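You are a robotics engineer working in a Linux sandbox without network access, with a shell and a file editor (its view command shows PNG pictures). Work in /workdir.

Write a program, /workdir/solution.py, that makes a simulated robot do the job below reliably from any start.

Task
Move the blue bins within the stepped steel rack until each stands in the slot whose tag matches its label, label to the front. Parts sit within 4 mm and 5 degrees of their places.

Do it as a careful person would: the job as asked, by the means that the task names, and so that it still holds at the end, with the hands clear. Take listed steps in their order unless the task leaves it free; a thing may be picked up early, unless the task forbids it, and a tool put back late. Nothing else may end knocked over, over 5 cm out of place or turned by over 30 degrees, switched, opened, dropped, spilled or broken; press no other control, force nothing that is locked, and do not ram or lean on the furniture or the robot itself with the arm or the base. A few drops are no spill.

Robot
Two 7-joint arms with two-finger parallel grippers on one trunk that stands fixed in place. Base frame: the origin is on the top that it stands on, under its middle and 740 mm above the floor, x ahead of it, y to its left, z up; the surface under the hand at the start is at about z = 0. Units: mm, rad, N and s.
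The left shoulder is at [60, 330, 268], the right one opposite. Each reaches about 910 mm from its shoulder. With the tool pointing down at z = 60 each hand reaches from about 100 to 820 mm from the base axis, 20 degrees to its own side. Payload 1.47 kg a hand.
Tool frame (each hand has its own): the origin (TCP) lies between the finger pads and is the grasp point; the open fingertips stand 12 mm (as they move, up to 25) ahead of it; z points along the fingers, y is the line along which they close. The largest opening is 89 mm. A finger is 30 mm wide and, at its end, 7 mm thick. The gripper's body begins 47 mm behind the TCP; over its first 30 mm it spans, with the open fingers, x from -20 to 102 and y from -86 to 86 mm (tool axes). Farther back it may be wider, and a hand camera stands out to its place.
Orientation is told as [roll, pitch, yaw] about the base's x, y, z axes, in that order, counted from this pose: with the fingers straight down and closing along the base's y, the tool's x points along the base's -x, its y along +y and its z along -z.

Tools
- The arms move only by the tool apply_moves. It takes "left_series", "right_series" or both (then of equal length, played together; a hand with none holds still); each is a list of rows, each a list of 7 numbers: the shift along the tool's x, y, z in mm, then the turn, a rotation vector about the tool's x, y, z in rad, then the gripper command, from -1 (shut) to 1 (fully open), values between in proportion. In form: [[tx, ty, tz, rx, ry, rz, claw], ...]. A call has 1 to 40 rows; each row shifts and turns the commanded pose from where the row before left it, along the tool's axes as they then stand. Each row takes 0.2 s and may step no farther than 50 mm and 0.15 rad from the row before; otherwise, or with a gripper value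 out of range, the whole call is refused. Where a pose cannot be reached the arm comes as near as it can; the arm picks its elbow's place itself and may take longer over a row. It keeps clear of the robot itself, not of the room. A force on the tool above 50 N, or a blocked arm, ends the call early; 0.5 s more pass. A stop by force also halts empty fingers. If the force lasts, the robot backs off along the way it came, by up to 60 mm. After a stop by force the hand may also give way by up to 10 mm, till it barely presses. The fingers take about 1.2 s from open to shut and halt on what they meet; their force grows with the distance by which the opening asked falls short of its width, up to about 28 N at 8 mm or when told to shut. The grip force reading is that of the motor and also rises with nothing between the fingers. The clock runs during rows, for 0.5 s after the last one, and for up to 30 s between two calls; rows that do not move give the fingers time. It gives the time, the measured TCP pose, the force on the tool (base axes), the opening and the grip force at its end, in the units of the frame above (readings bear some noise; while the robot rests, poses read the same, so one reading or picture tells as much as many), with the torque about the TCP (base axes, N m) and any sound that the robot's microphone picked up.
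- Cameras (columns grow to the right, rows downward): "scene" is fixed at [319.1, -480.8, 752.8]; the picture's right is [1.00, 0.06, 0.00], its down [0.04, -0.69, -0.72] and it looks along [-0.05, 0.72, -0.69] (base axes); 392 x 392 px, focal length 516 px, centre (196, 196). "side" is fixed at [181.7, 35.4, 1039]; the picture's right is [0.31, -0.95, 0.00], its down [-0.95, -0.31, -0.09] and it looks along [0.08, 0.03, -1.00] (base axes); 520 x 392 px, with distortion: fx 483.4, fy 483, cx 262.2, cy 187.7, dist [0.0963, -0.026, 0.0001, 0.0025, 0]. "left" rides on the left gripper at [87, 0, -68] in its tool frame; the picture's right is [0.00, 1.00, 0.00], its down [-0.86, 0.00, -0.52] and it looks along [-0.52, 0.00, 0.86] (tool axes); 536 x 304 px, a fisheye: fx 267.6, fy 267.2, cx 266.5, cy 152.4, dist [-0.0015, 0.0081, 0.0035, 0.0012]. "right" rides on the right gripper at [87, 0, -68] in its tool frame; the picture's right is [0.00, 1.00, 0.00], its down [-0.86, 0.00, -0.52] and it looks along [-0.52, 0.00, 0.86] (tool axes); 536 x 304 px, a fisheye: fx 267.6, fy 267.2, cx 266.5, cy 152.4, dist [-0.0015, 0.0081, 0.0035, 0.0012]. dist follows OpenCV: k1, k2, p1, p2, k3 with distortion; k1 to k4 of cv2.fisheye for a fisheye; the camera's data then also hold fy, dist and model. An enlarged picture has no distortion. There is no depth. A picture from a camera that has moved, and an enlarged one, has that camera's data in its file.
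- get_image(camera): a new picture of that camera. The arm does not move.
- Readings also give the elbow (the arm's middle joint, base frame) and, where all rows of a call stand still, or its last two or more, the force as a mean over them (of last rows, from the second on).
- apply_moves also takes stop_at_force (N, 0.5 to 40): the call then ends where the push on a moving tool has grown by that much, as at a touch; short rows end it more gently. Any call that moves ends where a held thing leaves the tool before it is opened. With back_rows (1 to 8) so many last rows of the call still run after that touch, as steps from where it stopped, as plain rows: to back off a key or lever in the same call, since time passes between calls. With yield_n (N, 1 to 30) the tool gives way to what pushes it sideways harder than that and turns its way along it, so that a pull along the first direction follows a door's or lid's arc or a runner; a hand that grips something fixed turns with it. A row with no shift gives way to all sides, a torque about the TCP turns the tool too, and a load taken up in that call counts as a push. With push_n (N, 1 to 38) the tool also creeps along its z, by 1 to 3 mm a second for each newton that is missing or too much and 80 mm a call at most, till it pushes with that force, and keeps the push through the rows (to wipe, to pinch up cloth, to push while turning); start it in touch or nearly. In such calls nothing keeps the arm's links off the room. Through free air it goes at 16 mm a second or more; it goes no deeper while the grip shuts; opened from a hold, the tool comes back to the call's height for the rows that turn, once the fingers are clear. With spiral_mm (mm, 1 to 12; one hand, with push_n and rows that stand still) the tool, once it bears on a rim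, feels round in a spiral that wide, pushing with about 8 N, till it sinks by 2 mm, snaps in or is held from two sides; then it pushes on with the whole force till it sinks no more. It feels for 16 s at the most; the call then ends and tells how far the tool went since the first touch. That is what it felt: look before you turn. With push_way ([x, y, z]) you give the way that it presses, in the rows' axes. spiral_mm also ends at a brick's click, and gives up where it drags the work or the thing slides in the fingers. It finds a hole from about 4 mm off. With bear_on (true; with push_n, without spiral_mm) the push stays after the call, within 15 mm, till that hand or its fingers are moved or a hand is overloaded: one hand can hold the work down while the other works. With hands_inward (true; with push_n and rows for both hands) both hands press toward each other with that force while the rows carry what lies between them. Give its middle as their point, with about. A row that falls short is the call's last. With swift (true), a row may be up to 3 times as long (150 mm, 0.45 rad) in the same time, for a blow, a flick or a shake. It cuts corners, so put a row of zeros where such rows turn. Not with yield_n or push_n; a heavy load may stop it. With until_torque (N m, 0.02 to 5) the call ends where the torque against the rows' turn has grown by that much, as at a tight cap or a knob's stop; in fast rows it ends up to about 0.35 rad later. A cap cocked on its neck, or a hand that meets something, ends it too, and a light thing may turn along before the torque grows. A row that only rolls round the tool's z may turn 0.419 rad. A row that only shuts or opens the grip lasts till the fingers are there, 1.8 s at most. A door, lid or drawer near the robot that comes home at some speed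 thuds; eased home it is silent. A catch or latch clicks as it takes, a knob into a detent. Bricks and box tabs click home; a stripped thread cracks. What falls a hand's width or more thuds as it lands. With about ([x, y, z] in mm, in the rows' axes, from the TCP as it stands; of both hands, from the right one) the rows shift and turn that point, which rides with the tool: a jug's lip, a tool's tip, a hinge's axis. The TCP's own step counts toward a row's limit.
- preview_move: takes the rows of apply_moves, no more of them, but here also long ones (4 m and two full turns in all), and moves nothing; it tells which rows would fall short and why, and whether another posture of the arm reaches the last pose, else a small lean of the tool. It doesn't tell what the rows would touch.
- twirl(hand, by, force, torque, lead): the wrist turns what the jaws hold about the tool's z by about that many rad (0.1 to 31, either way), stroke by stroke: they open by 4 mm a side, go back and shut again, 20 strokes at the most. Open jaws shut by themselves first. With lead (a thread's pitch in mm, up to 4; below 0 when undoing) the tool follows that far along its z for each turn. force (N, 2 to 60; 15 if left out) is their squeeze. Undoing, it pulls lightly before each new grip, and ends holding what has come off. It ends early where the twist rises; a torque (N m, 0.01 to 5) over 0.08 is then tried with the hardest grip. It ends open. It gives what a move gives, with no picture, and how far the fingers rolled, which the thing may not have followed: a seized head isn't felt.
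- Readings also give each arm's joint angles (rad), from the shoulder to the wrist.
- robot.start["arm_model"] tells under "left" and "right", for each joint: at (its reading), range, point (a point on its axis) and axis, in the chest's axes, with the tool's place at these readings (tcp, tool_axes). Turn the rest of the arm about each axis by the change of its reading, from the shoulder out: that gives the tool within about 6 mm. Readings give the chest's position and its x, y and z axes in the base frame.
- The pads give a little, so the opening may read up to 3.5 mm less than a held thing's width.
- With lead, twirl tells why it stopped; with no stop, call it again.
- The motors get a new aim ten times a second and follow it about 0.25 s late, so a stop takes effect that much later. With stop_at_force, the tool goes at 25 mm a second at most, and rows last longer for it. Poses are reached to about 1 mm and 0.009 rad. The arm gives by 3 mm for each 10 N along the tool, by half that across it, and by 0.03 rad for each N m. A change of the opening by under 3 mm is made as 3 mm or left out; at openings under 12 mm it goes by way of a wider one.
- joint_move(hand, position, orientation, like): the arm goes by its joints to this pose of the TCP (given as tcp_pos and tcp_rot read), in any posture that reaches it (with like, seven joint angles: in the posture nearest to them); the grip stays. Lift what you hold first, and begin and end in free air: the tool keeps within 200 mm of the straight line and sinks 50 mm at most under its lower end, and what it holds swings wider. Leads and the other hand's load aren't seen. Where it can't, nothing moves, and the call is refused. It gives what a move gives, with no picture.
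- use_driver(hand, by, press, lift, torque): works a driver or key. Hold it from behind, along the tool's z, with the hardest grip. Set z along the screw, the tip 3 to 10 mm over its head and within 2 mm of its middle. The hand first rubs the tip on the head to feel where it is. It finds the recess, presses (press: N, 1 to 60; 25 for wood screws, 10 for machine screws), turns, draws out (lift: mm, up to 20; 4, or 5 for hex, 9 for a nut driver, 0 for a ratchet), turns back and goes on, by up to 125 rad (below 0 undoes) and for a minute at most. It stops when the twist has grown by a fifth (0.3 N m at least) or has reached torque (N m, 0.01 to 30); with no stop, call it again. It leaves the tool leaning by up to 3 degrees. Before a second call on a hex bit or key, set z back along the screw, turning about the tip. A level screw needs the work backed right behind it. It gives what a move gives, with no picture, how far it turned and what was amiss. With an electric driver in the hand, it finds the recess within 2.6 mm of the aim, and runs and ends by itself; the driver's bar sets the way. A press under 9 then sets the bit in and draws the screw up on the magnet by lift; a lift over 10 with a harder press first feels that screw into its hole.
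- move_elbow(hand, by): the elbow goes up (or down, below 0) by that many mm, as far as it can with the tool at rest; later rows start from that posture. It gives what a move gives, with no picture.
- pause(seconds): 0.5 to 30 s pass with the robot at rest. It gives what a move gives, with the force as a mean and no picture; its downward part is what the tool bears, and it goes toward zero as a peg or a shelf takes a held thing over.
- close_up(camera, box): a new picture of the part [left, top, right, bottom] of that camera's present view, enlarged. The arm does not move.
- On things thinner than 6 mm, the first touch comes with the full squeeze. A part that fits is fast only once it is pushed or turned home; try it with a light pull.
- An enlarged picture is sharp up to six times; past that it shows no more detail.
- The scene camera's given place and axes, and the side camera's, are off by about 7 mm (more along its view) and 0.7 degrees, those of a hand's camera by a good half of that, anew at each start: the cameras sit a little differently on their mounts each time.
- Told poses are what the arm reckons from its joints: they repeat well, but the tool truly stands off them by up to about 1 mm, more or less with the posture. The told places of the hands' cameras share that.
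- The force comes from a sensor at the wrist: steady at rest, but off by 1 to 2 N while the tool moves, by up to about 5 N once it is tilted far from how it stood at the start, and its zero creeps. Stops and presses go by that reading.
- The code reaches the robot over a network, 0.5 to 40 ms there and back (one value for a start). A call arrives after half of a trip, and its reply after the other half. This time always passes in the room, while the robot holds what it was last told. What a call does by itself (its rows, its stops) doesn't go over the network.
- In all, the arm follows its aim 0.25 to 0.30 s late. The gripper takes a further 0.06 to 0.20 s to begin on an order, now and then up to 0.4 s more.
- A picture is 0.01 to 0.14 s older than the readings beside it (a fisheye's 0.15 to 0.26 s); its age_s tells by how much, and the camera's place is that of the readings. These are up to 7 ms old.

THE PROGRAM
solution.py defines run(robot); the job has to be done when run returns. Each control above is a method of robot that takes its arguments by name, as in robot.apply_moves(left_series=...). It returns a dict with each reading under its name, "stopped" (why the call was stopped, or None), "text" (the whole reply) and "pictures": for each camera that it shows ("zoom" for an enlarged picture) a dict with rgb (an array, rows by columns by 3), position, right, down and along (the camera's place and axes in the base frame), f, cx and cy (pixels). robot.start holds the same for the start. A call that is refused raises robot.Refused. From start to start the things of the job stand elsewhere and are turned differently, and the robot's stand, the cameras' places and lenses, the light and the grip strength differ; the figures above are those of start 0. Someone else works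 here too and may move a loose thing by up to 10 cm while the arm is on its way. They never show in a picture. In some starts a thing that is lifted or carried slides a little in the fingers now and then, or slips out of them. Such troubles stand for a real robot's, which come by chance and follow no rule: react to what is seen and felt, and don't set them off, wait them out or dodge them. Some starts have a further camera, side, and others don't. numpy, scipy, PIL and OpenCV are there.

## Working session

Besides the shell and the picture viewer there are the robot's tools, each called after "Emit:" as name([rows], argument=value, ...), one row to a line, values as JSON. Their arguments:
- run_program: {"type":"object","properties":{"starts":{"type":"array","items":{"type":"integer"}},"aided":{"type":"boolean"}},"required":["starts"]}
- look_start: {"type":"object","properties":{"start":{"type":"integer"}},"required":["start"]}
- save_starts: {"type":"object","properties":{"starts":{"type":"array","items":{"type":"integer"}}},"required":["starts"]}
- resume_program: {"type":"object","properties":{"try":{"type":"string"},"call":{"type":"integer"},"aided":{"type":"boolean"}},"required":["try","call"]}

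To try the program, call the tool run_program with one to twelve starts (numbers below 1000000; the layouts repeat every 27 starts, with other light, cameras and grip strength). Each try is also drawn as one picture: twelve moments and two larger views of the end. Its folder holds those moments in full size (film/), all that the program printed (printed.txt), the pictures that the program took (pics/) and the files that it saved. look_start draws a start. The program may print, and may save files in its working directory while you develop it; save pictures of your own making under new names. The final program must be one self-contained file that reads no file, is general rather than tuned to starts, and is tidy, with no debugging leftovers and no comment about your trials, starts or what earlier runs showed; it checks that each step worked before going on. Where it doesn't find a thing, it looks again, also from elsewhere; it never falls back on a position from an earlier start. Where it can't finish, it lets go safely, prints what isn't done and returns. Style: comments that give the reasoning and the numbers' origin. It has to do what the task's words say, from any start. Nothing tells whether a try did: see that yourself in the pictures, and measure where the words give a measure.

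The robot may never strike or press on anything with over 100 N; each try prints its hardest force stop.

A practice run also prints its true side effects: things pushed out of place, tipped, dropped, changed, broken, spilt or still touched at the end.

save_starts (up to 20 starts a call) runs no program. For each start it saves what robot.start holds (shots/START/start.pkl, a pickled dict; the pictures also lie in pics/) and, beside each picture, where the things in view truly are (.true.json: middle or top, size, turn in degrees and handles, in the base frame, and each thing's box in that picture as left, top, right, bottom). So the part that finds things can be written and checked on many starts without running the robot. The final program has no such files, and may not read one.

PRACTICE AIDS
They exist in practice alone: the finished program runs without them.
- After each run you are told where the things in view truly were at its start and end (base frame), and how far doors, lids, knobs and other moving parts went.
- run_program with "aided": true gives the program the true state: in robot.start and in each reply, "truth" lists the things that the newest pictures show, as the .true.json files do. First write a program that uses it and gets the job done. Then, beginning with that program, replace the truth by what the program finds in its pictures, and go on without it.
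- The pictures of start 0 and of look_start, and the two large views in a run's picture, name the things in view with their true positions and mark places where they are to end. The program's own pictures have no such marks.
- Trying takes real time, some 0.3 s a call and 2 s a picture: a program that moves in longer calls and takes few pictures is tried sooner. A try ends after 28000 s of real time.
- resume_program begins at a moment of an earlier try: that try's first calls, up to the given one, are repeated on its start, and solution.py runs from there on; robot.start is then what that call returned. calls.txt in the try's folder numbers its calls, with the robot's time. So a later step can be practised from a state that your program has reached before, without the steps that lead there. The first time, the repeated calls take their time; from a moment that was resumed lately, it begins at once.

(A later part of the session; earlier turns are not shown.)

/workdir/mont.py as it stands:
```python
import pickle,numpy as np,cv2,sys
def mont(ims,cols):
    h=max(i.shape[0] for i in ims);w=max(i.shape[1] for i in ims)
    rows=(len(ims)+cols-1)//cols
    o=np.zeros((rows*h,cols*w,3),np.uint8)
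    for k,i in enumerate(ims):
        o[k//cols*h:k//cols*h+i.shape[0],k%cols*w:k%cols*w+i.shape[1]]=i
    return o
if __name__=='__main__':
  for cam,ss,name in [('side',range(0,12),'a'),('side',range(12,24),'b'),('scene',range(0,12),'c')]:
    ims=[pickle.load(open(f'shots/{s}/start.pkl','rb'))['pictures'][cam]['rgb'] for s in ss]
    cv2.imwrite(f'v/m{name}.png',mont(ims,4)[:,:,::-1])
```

View /workdir/v/ma.png

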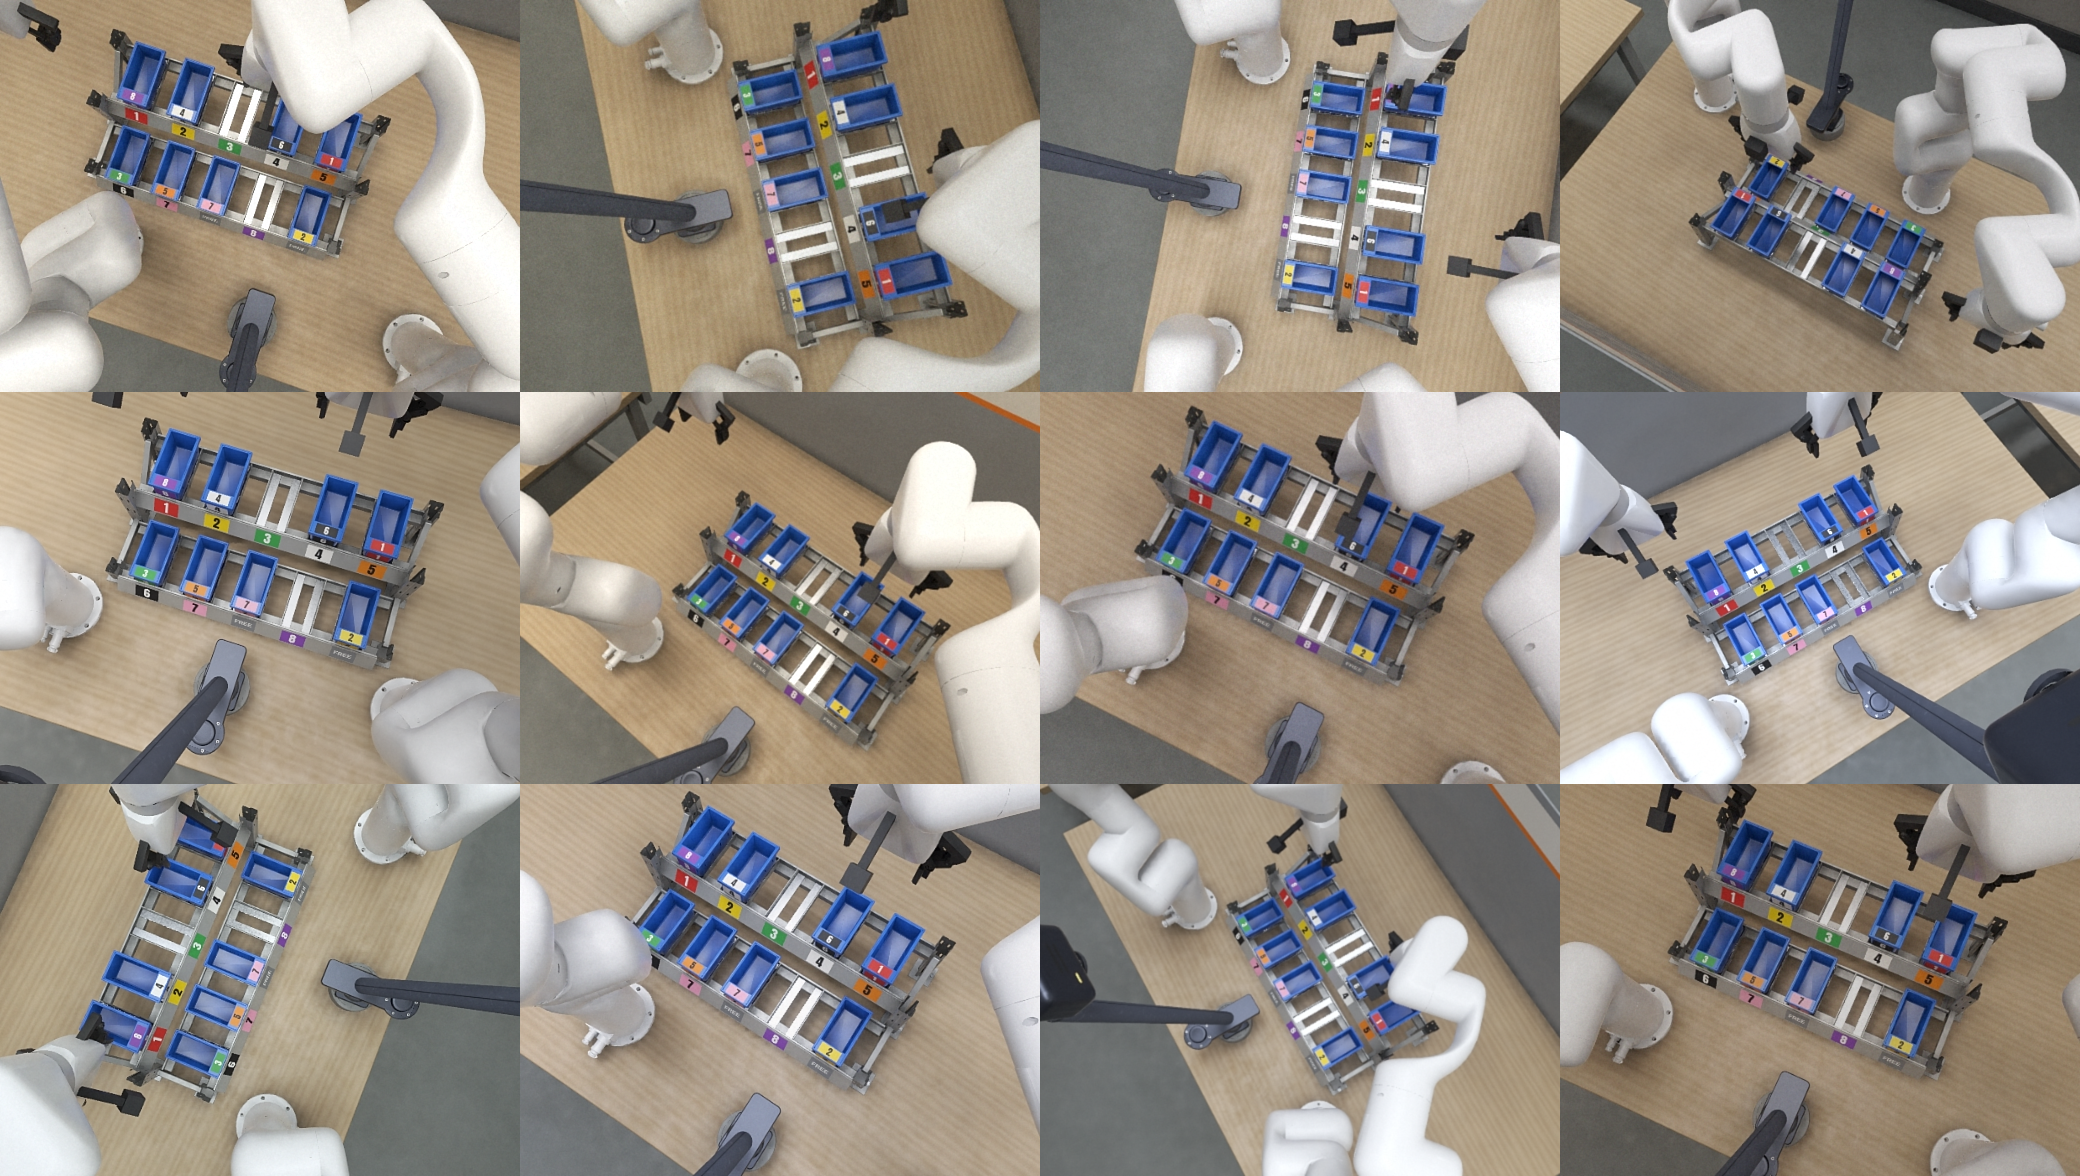

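View /workdir/v/mb.png

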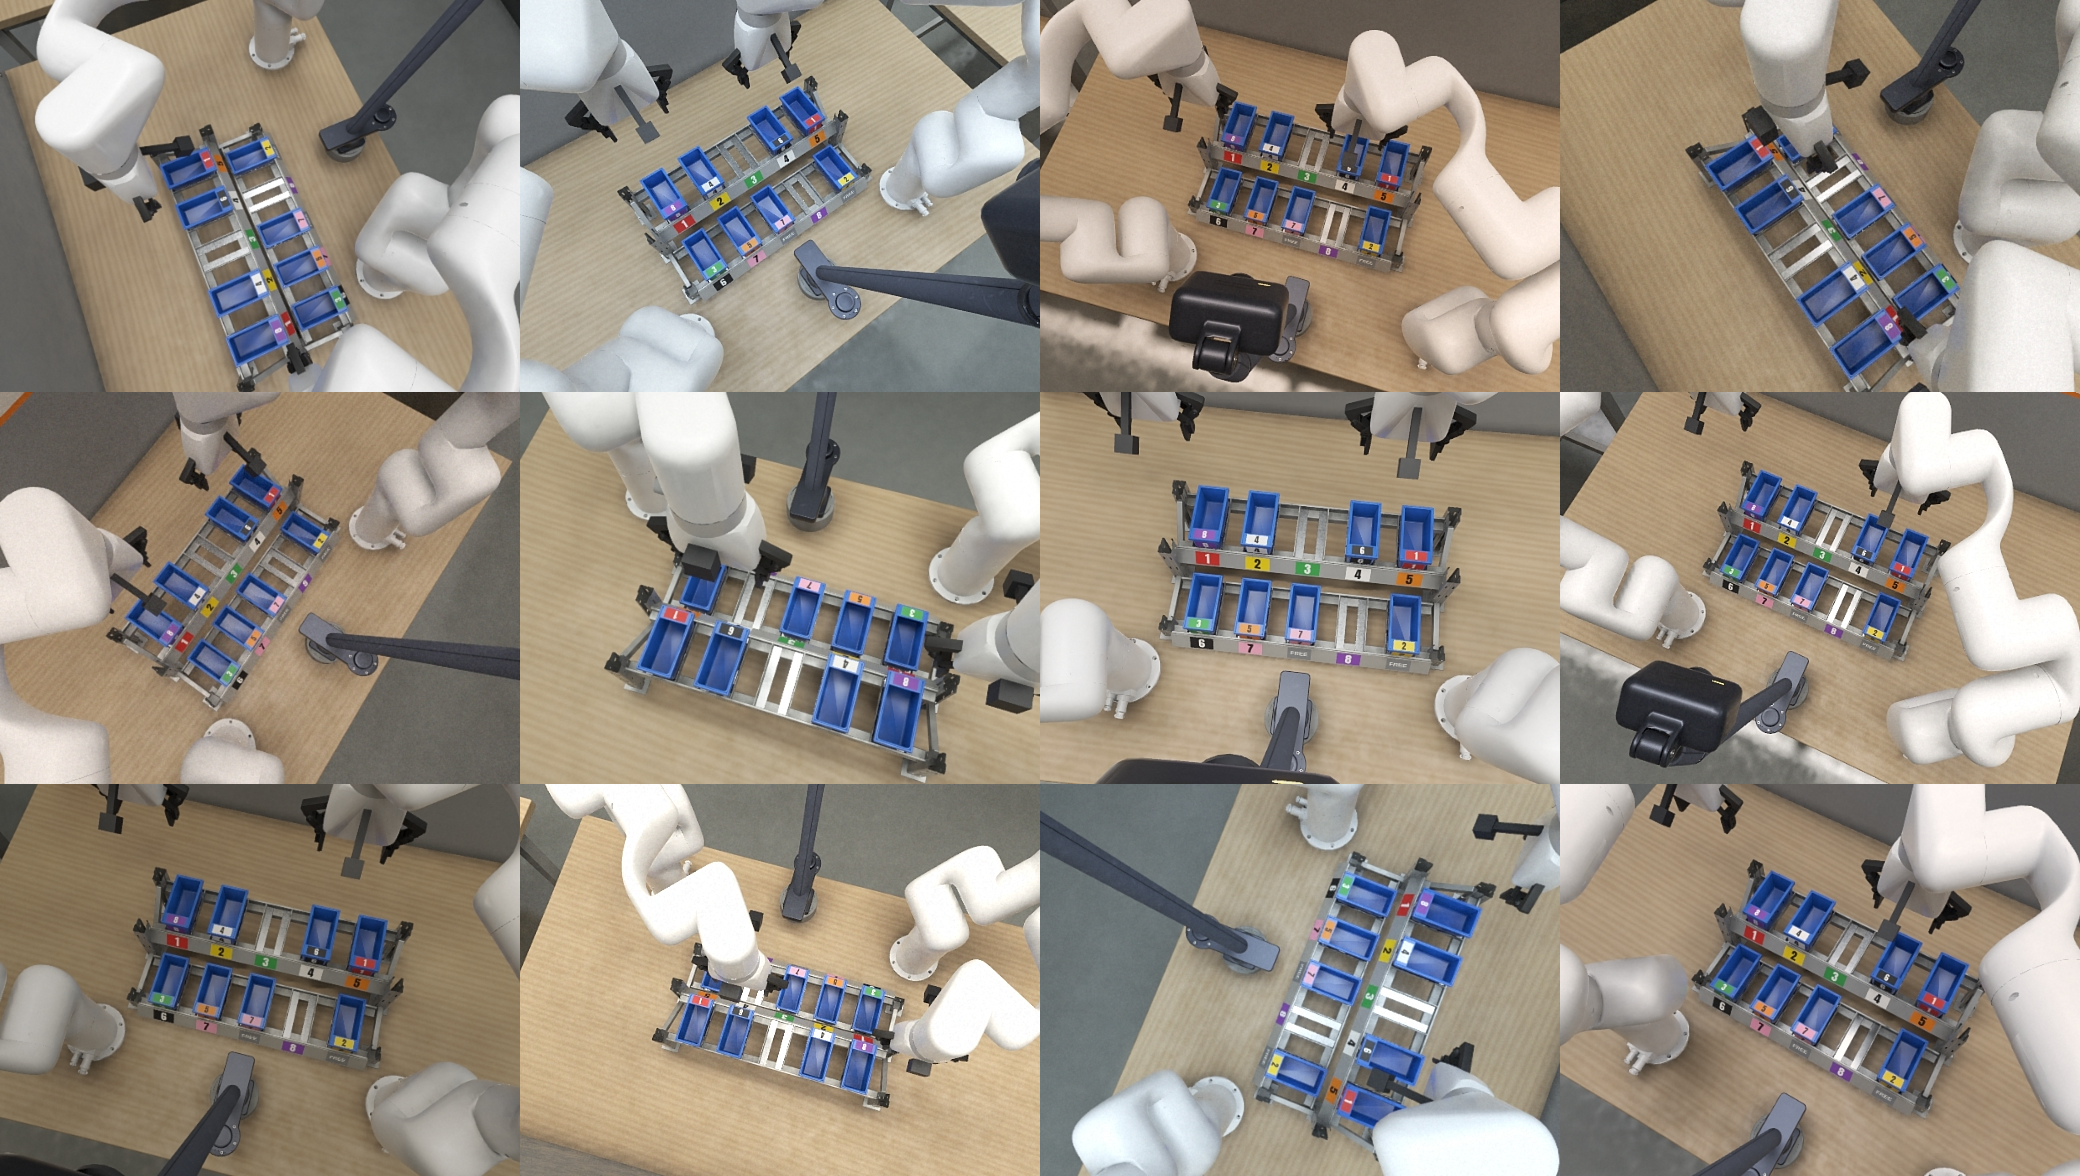

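View /workdir/v/mc.png

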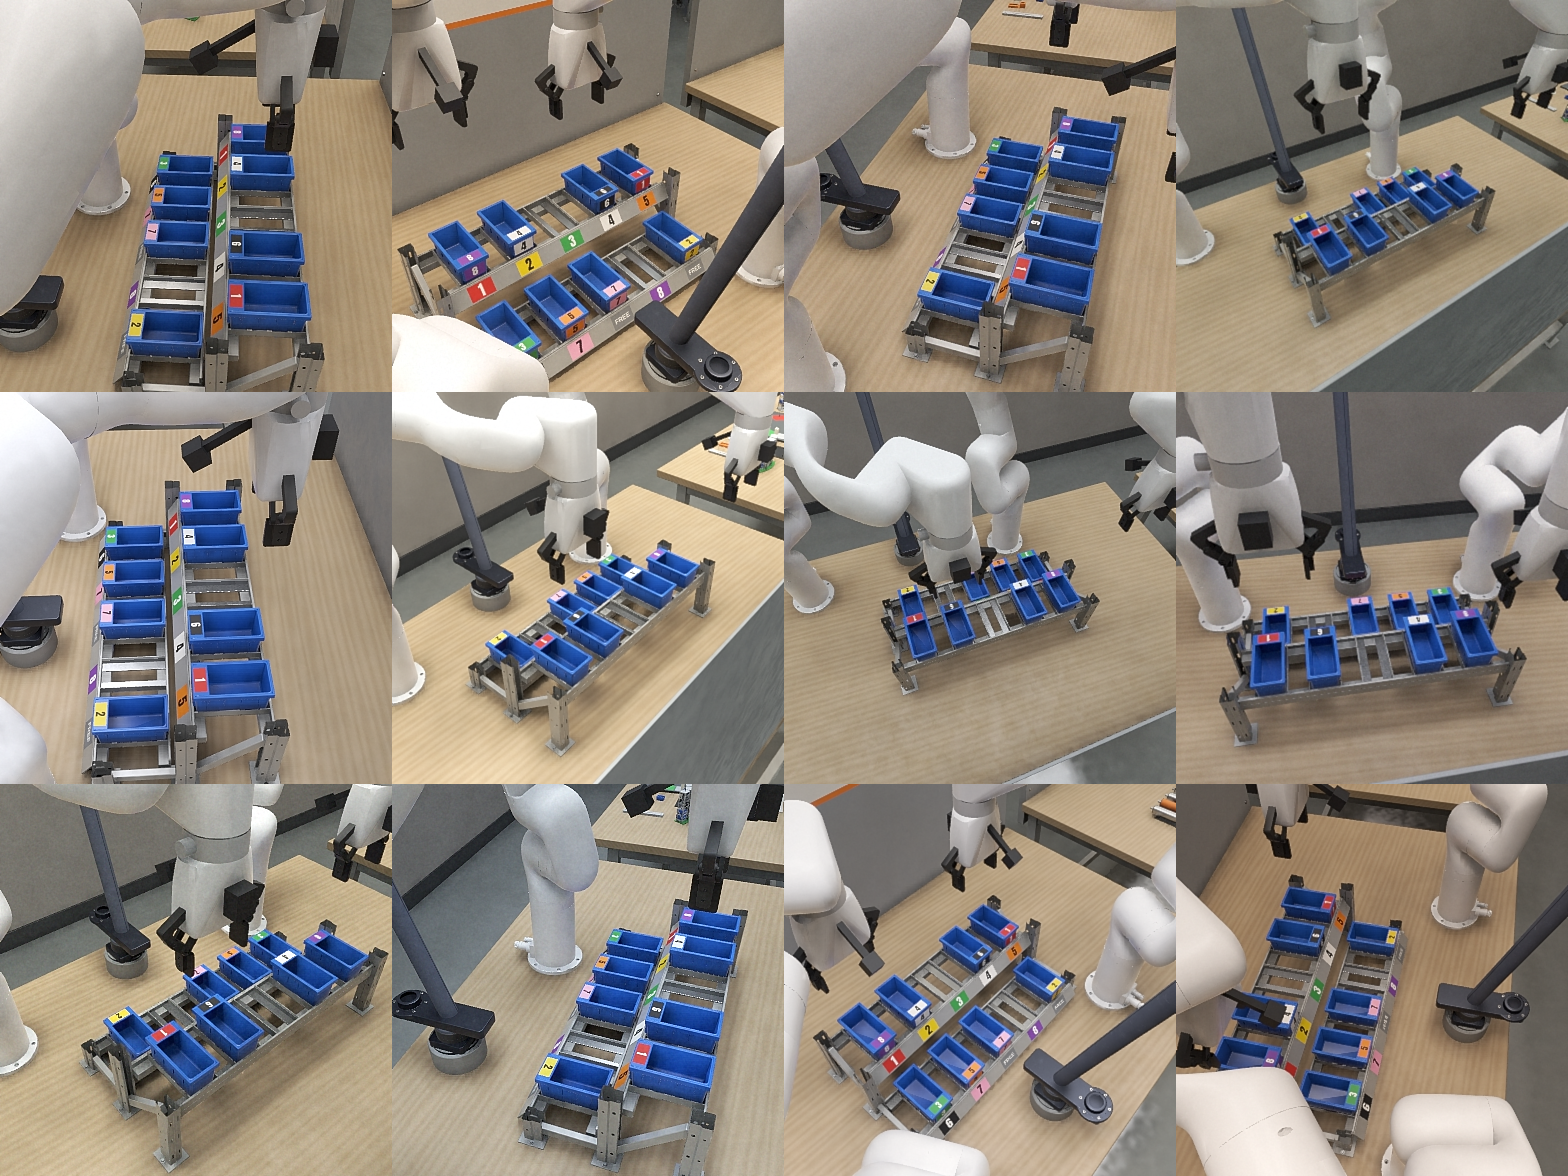

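```bash
cd /workdir; cat > solution.py <<'E'
import numpy as np, pickle, os
from scipy.spatial.transform import Rotation as Rot
R0=np.diag([-1.,1,-1])
def Rof(rpy): return Rot.from_euler('xyz',rpy).as_matrix()@R0
class Arm:
    def __init__(s,robot,h):
        s.r=robot;s.h=h;s.p=np.array(robot.start[h+'_tcp_pos']);s.R=Rof(robot.start[h+'_tcp_rot']);s.g=1.
    def rows(s,p,R,step=40):
        p=np.array(p,float);rv=Rot.from_matrix(s.R.T@R).as_rotvec()
        n=int(max(1,np.ceil(np.linalg.norm(p-s.p)/step),np.ceil(np.linalg.norm(rv)/.14)))
        out=[];Rc=s.R
        for i in range(n):
            out.append([*(Rc.T@(p-s.p)/n),*(rv/n),s.g]);Rc=Rc@Rot.from_rotvec(rv/n).as_matrix()
        return [[float(v) for v in r] for r in out]
    def go(s,p,rpy,**k):
        R=Rof(rpy)
        o=s.r.apply_moves(**{s.h+'_series':s.rows(p,R)},**k)
        s.p=np.array(p,float);s.R=R
        print(p,rpy,'->',o[s.h+'_tcp_pos'],o[s.h+'_tcp_rot'],o[s.h+'_joint angles'],o['stopped'],list(o['pictures']))
        return o
def run(robot):
    print(os.getcwd())
    L=Arm(robot,'left');Rr=Arm(robot,'right')
    D={}
    o=Rr.go([330,-380,380],[0,0,0]); print(o['text'])
    o=L.go([330,150,380],[0,0.54,0]);print(o.keys())
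    D['a']=robot.get_image(camera='left');print(D['a']['text'])
    D['az']=robot.close_up(camera='left',box=[66,0,466,304]);print(D['az']['text'],{k:(v if k!='rgb' else v.shape) for k,v in D['az']['pictures']['zoom'].items()})
    D['az2']=robot.close_up(camera='left',box=[216,102,316,202]);print({k:(v if k!='rgb' else v.shape) for k,v in D['az2']['pictures']['zoom'].items()})
    D['s']=robot.get_image(camera='scene')
    D['sz']=robot.close_up(camera='scene',box=[110,262,240,392])
    D['sz2']=robot.close_up(camera='scene',box=[200,170,330,300])
    D['sz3']=robot.close_up(camera='scene',box=[200,262,330,392])
    o=L.go([388,150,230],[0,0,0])
    D['b']=robot.get_image(camera='left')
    D['bz']=robot.close_up(camera='left',box=[116,0,416,300])
    o=L.go([242,54,200],[0,0,0])
    D['c']=robot.get_image(camera='left')
    D['cz']=robot.close_up(camera='left',box=[116,0,416,300])
    for p in [[242,342,75],[242,342,220],[388,-42,160],[192,-192,75],[192,192,75],[338,-192,160],[192,0,75],[192,330,75]]:
        print(p,robot.preview_move(left_series=L.rows(p,Rof([0,0,0]))))
    pickle.dump(D,open('D.pkl','wb'))
E
```

```text
(no output)
```

Emit:
run_program(starts=[0], aided=true)

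```text
start 0: the program ran to its end; ended at 9 s after 23 calls; force stops 0; side effects: none; picture: runs/004_start0/film.png
truly, at the start (base frame, mm): numbered bin middle [388.0, -42.0, 143.0], turned -90.0 degrees; numbered bin middle [242.0, -42.0, 60.0], turned -90.0 degrees; numbered bin middle [242.0, 342.0, 60.0], turned -90.0 degrees; numbered bin middle [388.0, 246.0, 143.0], turned -90.0 degrees; numbered bin middle [242.0, 246.0, 60.0], turned -90.0 degrees; numbered bin middle [388.0, 54.0, 143.0], turned -90.0 degrees; numbered bin middle [242.0, 150.0, 60.0], turned -90.0 degrees; numbered bin middle [388.0, 342.0, 143.0], turned -90.0 degrees
truly, at the end (base frame, mm): numbered bin middle [388.0, -42.0, 143.0], turned -90.0 degrees; numbered bin middle [242.0, -42.0, 60.0], turned -90.0 degrees; numbered bin middle [242.0, 342.0, 60.0], turned -90.0 degrees; numbered bin middle [388.0, 246.0, 143.0], turned -90.0 degrees; numbered bin middle [242.0, 246.0, 60.0], turned -90.0 degrees; numbered bin middle [388.0, 54.0, 143.0], turned -90.0 degrees; numbered bin middle [242.0, 150.0, 60.0], turned -90.0 degrees; numbered bin middle [388.0, 342.0, 143.0], turned -90.0 degrees
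re': [242.0, -42.0, 60.0], 'size': [58.0, 112.0, 50.0], 'yaw': -90.0, 'tilt': 0, 'foot_top_z': [35.0, 85.0]}, {'name': 'numbered bin', 'centre': [242.0, 342.0, 60.0], 'size': [58.0, 112.0, 50.0], 'yaw': -90.0, 'tilt': 0, 'foot_top_z': [35.0, 85.0]}, {'name': 'numbered bin', 'centre': [388.0, 246.0, 143.0], 'size': [58.0, 112.0, 50.0], 'yaw': -90.0, 'tilt': 0, 'foot_top_z': [118.0, 168.0]}, {'name': 'numbered bin', 'centre': [242.0, 246.0, 60.0], 'size': [58.0, 112.0, 50.0], 'yaw': -90.0, 'tilt': 0, 'foot_top_z': [35.0, 85.0]}, {'name': 'numbered bin', 'centre': [388.0, 54.0, 143.0], 'size': [58.0, 112.0, 50.0], 'yaw': -90.0, 'tilt': 0, 'foot_top_z': [118.0, 168.0]}, {'name': 'numbered bin', 'centre': [242.0, 150.0, 60.0], 'size': [58.0, 112.0, 50.0], 'yaw': -90.0, 'tilt': 0, 'foot_top_z': [35.0, 85.0]}, {'name': 'numbered bin', 'centre': [388.0, 342.0, 143.0], 'size': [58.0, 112.0, 50.0], 'yaw': -90.0, 'tilt': 0, 'foot_top_z': [118.0, 168.0]}], 'pictures': {}}
[192, 330, 75] {'stopped': None, 'text': "left hand would fall short: row 6 (row 6: the arm would meet the robot's body; short by 16.0 mm and 0.0 rad; another posture of the arm reaches the last pose)", 'left hand would fall short': "row 6 (row 6: the arm would meet the robot's body; short by 16.0 mm and 0.0 rad; another posture of the arm reaches the last pose)", 'truth': [{'name': 'numbered bin', 'centre': [388.0, -42.0, 143.0], 'size': [58.0, 112.0, 50.0], 'yaw': -90.0, 'tilt': 0, 'foot_top_z': [118.0, 168.0]}, {'name': 'numbered bin', 'centre': [242.0, -42.0, 60.0], 'size': [58.0, 112.0, 50.0], 'yaw': -90.0, 'tilt': 0, 'foot_top_z': [35.0, 85.0]}, {'name': 'numbered bin', 'centre': [242.0, 342.0, 60.0], 'size': [58.0, 112.0, 50.0], 'yaw': -90.0, 'tilt': 0, 'foot_top_z': [35.0, 85.0]}, {'name': 'numbered bin', 'centre':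 [388.0, 246.0, 143.0], 'size': [58.0, 112.0, 50.0], 'yaw': -90.0, 'tilt': 0, 'foot_top_z': [118.0, 168.0]}, {'name': 'numbered bin', 'centre': [242.0, 246.0, 60.0], 'size': [58.0, 112.0, 50.0], 'yaw': -90.0, 'tilt': 0, 'foot_top_z': [35.0, 85.0]}, {'name': 'numbered bin', 'centre': [388.0, 54.0, 143.0], 'size': [58.0, 112.0, 50.0], 'yaw': -90.0, 'tilt': 0, 'foot_top_z': [118.0, 168.0]}, {'name': 'numbered bin', 'centre': [242.0, 150.0, 60.0], 'size': [58.0, 112.0, 50.0], 'yaw': -90.0, 'tilt': 0, 'foot_top_z': [35.0, 85.0]}, {'name': 'numbered bin', 'centre': [388.0, 342.0, 143.0], 'size': [58.0, 112.0, 50.0], 'yaw': -90.0, 'tilt': 0, 'foot_top_z': [118.0, 168.0]}], 'pictures': {}}
```

```bash
cd /workdir; ls -R runs/004_start0; sed "s/'truth.*//" runs/004_start0/printed.txt | cut -c1-600; cat runs/004_start0/calls.txt | cut -c1-200
```

```text
runs/004_start0:
D.pkl
calls.txt
film
film.png
pics
printed.txt
solution.py

runs/004_start0/film:
00_0s.png
01_0s.png
02_6s.png
03_6s.png
04_6s.png
05_6s.png
06_6s.png
07_6s.png
08_6s.png
09_6s.png
10_9s.png
11_9s.png

runs/004_start0/pics:
000_left.json
000_left.png
000_right.json
000_right.png
000_scene.json
000_scene.png
000_side.json
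000_side.png
004_left.json
004_left.png
005_zoom.json
005_zoom.png
006_zoom.json
006_zoom.png
007_scene.json
007_scene.png
008_zoom.json
008_zoom.png
009_zoom.json
009_zoom.png
010_zoom.json
010_zoom.png
012_left.json
012_left.png
013_zoom.json
013_zoom.png
015_left.json
015_left.png
016_zoom.json
016_zoom.png
/workdir/runs/004_start0
[330, -380, 380] [0, 0, 0] -> [330.5, -379.9, 380.0] [0.0, 0.0, 0.0] [0.642, -0.799, -0.471, 2.161, -0.335, 1.714, -2.892] None []
time_s: 3.8
left_tcp_pos: [337.9, 431.3, 414.2]
left_tcp_rot: [0.0, 0.0, 0.0]
left_ft_force: [0.0, -0.1, 0.0]
left_moment: [0.01, 0.0, 0.0]
left_gripper_width: 88.7
left_finger_force: 0.0
left_joint angles: [-0.855, -0.604, 0.314, 2.011, 0.178, 1.71, 2.571]
left_elbow: [-9.8, 225.3, 537.0]
right_tcp_pos: [330.5, -379.9, 380.0]
right_tcp_rot: [0.0, 0.0, 0.0]
right_ft_force: [0.0, 0.0, -0.1]
right_moment: [0.0, 0.0, 0.0]
right_gripper_width: 88.7
right_finger_force: 0.0
right_joint angles: [0.642, -0.799, -0.471, 2.161, -0.335, 1.714, -2.892]
right_elbow: [-68.0, -455.0, 506.0]
right joints allow a turn about the tool's z of: [6.283, -1.396]
chest position: [-0.0, -0.1, 267.9]
chest axes: [[1.0, 0.0, 0.0], [0.0, 1.0, 0.0], [0.0, 0.0, 1.0]]
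[330, 150, 380] [0, 0.54, 0] -> [329.2, 150.8, 379.6] [0.004, 0.538, 0.0] [-1.307, -0.689, 1.173, 1.655, 0.565, 2.286, 3.007] None []
dict_keys(['stopped', 'text', 'time_s', 'left_tcp_pos', 'left_tcp_rot', 'left_ft_force', 'left_moment', 'left_gripper_width', 'left_finger_force', 'left_joint angles', 'left_elbow', 'right_tcp_pos', 'right_tcp_rot', 'right_ft_force', 'right_moment', 'right_gripper_width', 'right_finger_force', 'right_joint angles', 'right_elbow', "left joints allow a turn about the tool's z of", 'chest position', 'chest axes', 
taken
0.93 times; it has an f, cx and cy of its own {'position': array([290. , 150.7, 482.4]), 'right': array([7.0e-04, 1.0e+00, 5.1e-03]), 'down': array([ 1.0e+00, -7.0e-04,  5.6e-03]), 'along': array([ 0.0056,  0.0051, -1.    ]), 'f': 249.9, 'cx': 268.9, 'cy': 268.5, 'age_s': 0.177, 'rgb': (536, 536, 3)}
{'position': array([290. , 150.7, 482.4]), 'right': array([7.e-04, 1.e+00, 5.e-03]), 'down': array([ 1.0e+00, -7.0e-04,  5.6e-03]), 'along': array([ 0.0056,  0.005 , -1.    ]), 'f': 1397.9, 'cx': 270.5, 'cy': 270.1, 'age_s': 0.187, 'rgb': (536, 536, 3)}
[388, 150, 230] [0, 0, 0] -> [387.8, 151.0, 229.9] [0.004, 0.004, -0.002] [-1.096, -1.211, 1.08, 2.26, 0.976, 1.689, 2.798] None []
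[242, 54, 200] [0, 0, 0] -> [298.9, 92.2, 211.5] [0.005, 0.0, -0.002] [-0.719, -1.288, 1.042, 2.407, 0.983, 1.689, 3.044] None []
[242, 342, 75] {'stopped': None, 'text': 'every row is in reach', 'every row is in reach': '', 
[242, 342, 220] {'stopped': None, 'text': 'every row is in reach', 'every row is in reach': '', 
[388, -42, 160] {'stopped': None, 'text': "left hand would fall short: row 2, 3, 4, 5 (row 2: the arm would meet the robot's body; short by 9.0 mm and 0.0 rad; another posture of the arm reaches the last pose)", 'left hand would fall short': "row 2, 3, 4, 5 (row 2: the arm would meet the robot's body; short by 9.0 mm and 0.0 rad; another posture of the arm reaches the last pose)", 
[192, -192, 75] {'stopped': None, 'text': "left hand would fall short: row 1, 2, 3, 4, 5, 6, 7, 8 (row 1: the arm would meet the robot's body; short by 35.0 mm and 0.0 rad; another posture of the arm reaches the last pose)", 'left hand would fall short': "row 1, 2, 3, 4, 5, 6, 7, 8 (row 1: the arm would meet the robot's body; short by 35.0 mm and 0.0 rad; another posture of the arm reaches the last pose)", 
[192, 192, 75] {'stopped': None, 'text': "left hand would fall short: row 5 (row 5: the arm would meet the robot's body; short by 37.0 mm and 0.0 rad; another posture of the arm reaches the last pose)", 'left hand would fall short': "row 5 (row 5: the arm would meet the robot's body; short by 37.0 mm and 0.0 rad; another posture of the arm reaches the last pose)", 
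[338, -192, 160] {'stopped': None, 'text': "left hand would fall short: row 1, 2, 3, 4, 5, 6, 7 (row 1: the arm would meet the robot's body; short by 27.0 mm and 0.0 rad; another posture of the arm reaches the last pose)", 'left hand would fall short': "row 1, 2, 3, 4, 5, 6, 7 (row 1: the arm would meet the robot's body; short by 27.0 mm and 0.0 rad; another posture of the arm reaches the last pose)", 
[192, 0, 75] {'stopped': None, 'text': "left hand would fall short: row 1, 2, 3, 4 (row 1: the arm would meet the robot's body; short by 36.0 mm and 0.0 rad; another posture of the arm reaches the last pose)", 'left hand would fall short': "row 1, 2, 3, 4 (row 1: the arm would meet the robot's body; short by 36.0 mm and 0.0 rad; another posture of the arm reaches the last pose)", 
[192, 330, 75] {'stopped': None, 'text': "left hand would fall short: row 6 (row 6: the arm would meet the robot's body; short by 16.0 mm and 0.0 rad; another posture of the arm reaches the last pose)", 'left hand would fall short': "row 6 (row 6: the arm would meet the robot's body; short by 16.0 mm and 0.0 rad; another posture of the arm reaches the last pose)", 
1 3.8 s apply_moves
2 5.9 s apply_moves
3 5.9 s get_image
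4 5.9 s close_up
5 5.9 s close_up
6 5.9 s get_image
7 5.9 s close_up
8 5.9 s close_up
9 6.0 s close_up
10 7.5 s apply_moves
11 7.5 s get_image
12 7.5 s close_up
13 9.1 s apply_moves
14 9.1 s get_image
15 9.2 s close_up
16 9.2 s preview_move
17 9.2 s preview_move
18 9.2 s preview_move
19 9.2 s preview_move
20 9.2 s preview_move
21 9.2 s preview_move
22 9.2 s preview_move
23 9.2 s preview_move
```

View /workdir/runs/004_start0/film.png

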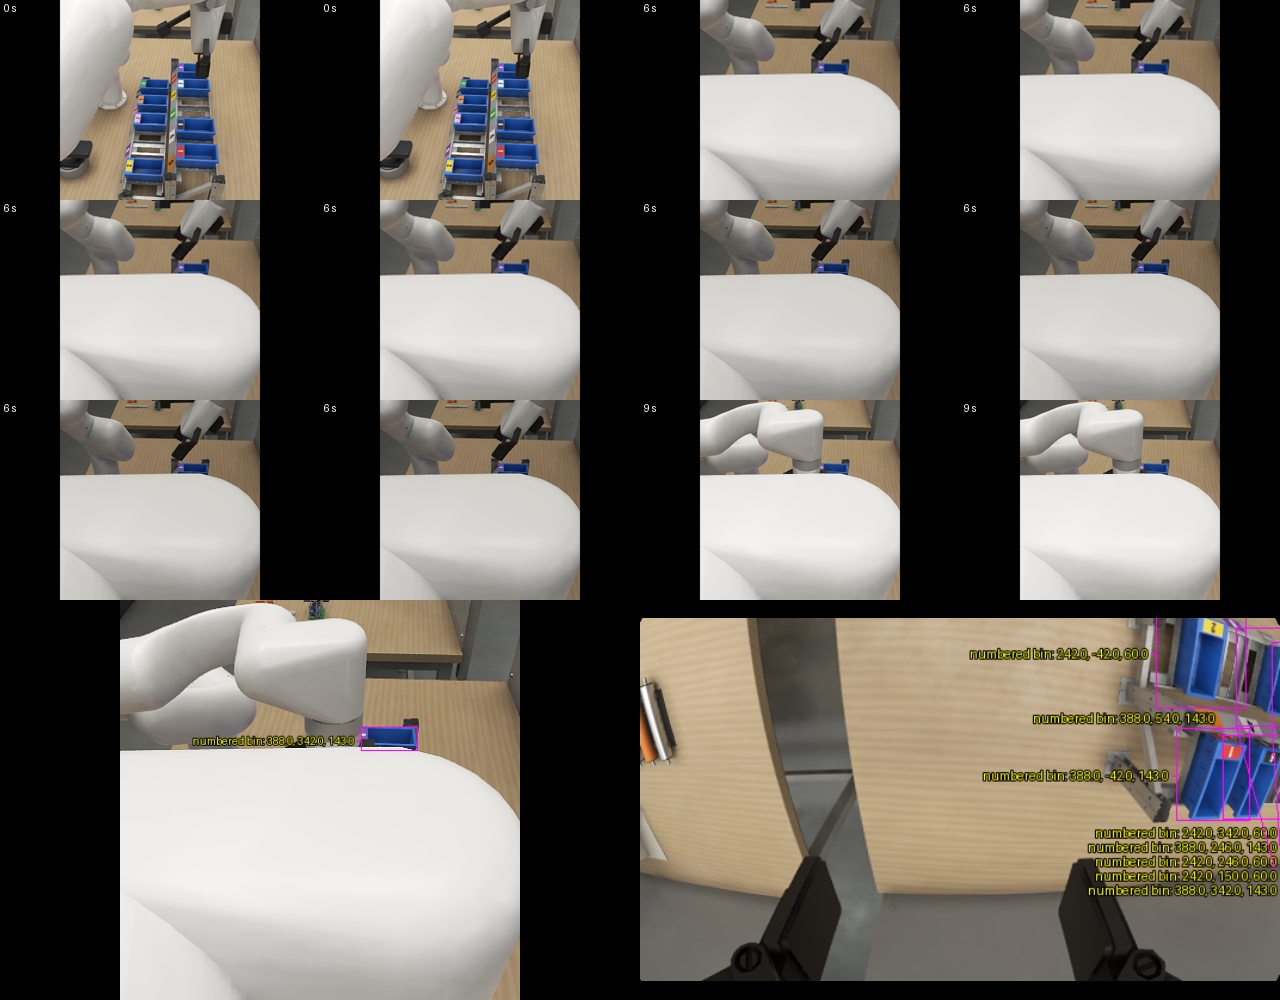

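```bash
cd /workdir; python3 -c "
from mont import *
p='runs/004_start0/pics/'
cv2.imwrite('v/a.png',mont([cv2.imread(p+n+'.png') for n in ['004_left','012_left','015_left','005_zoom','006_zoom','013_zoom','016_zoom']],3))
"
```

```text
(no output)
```

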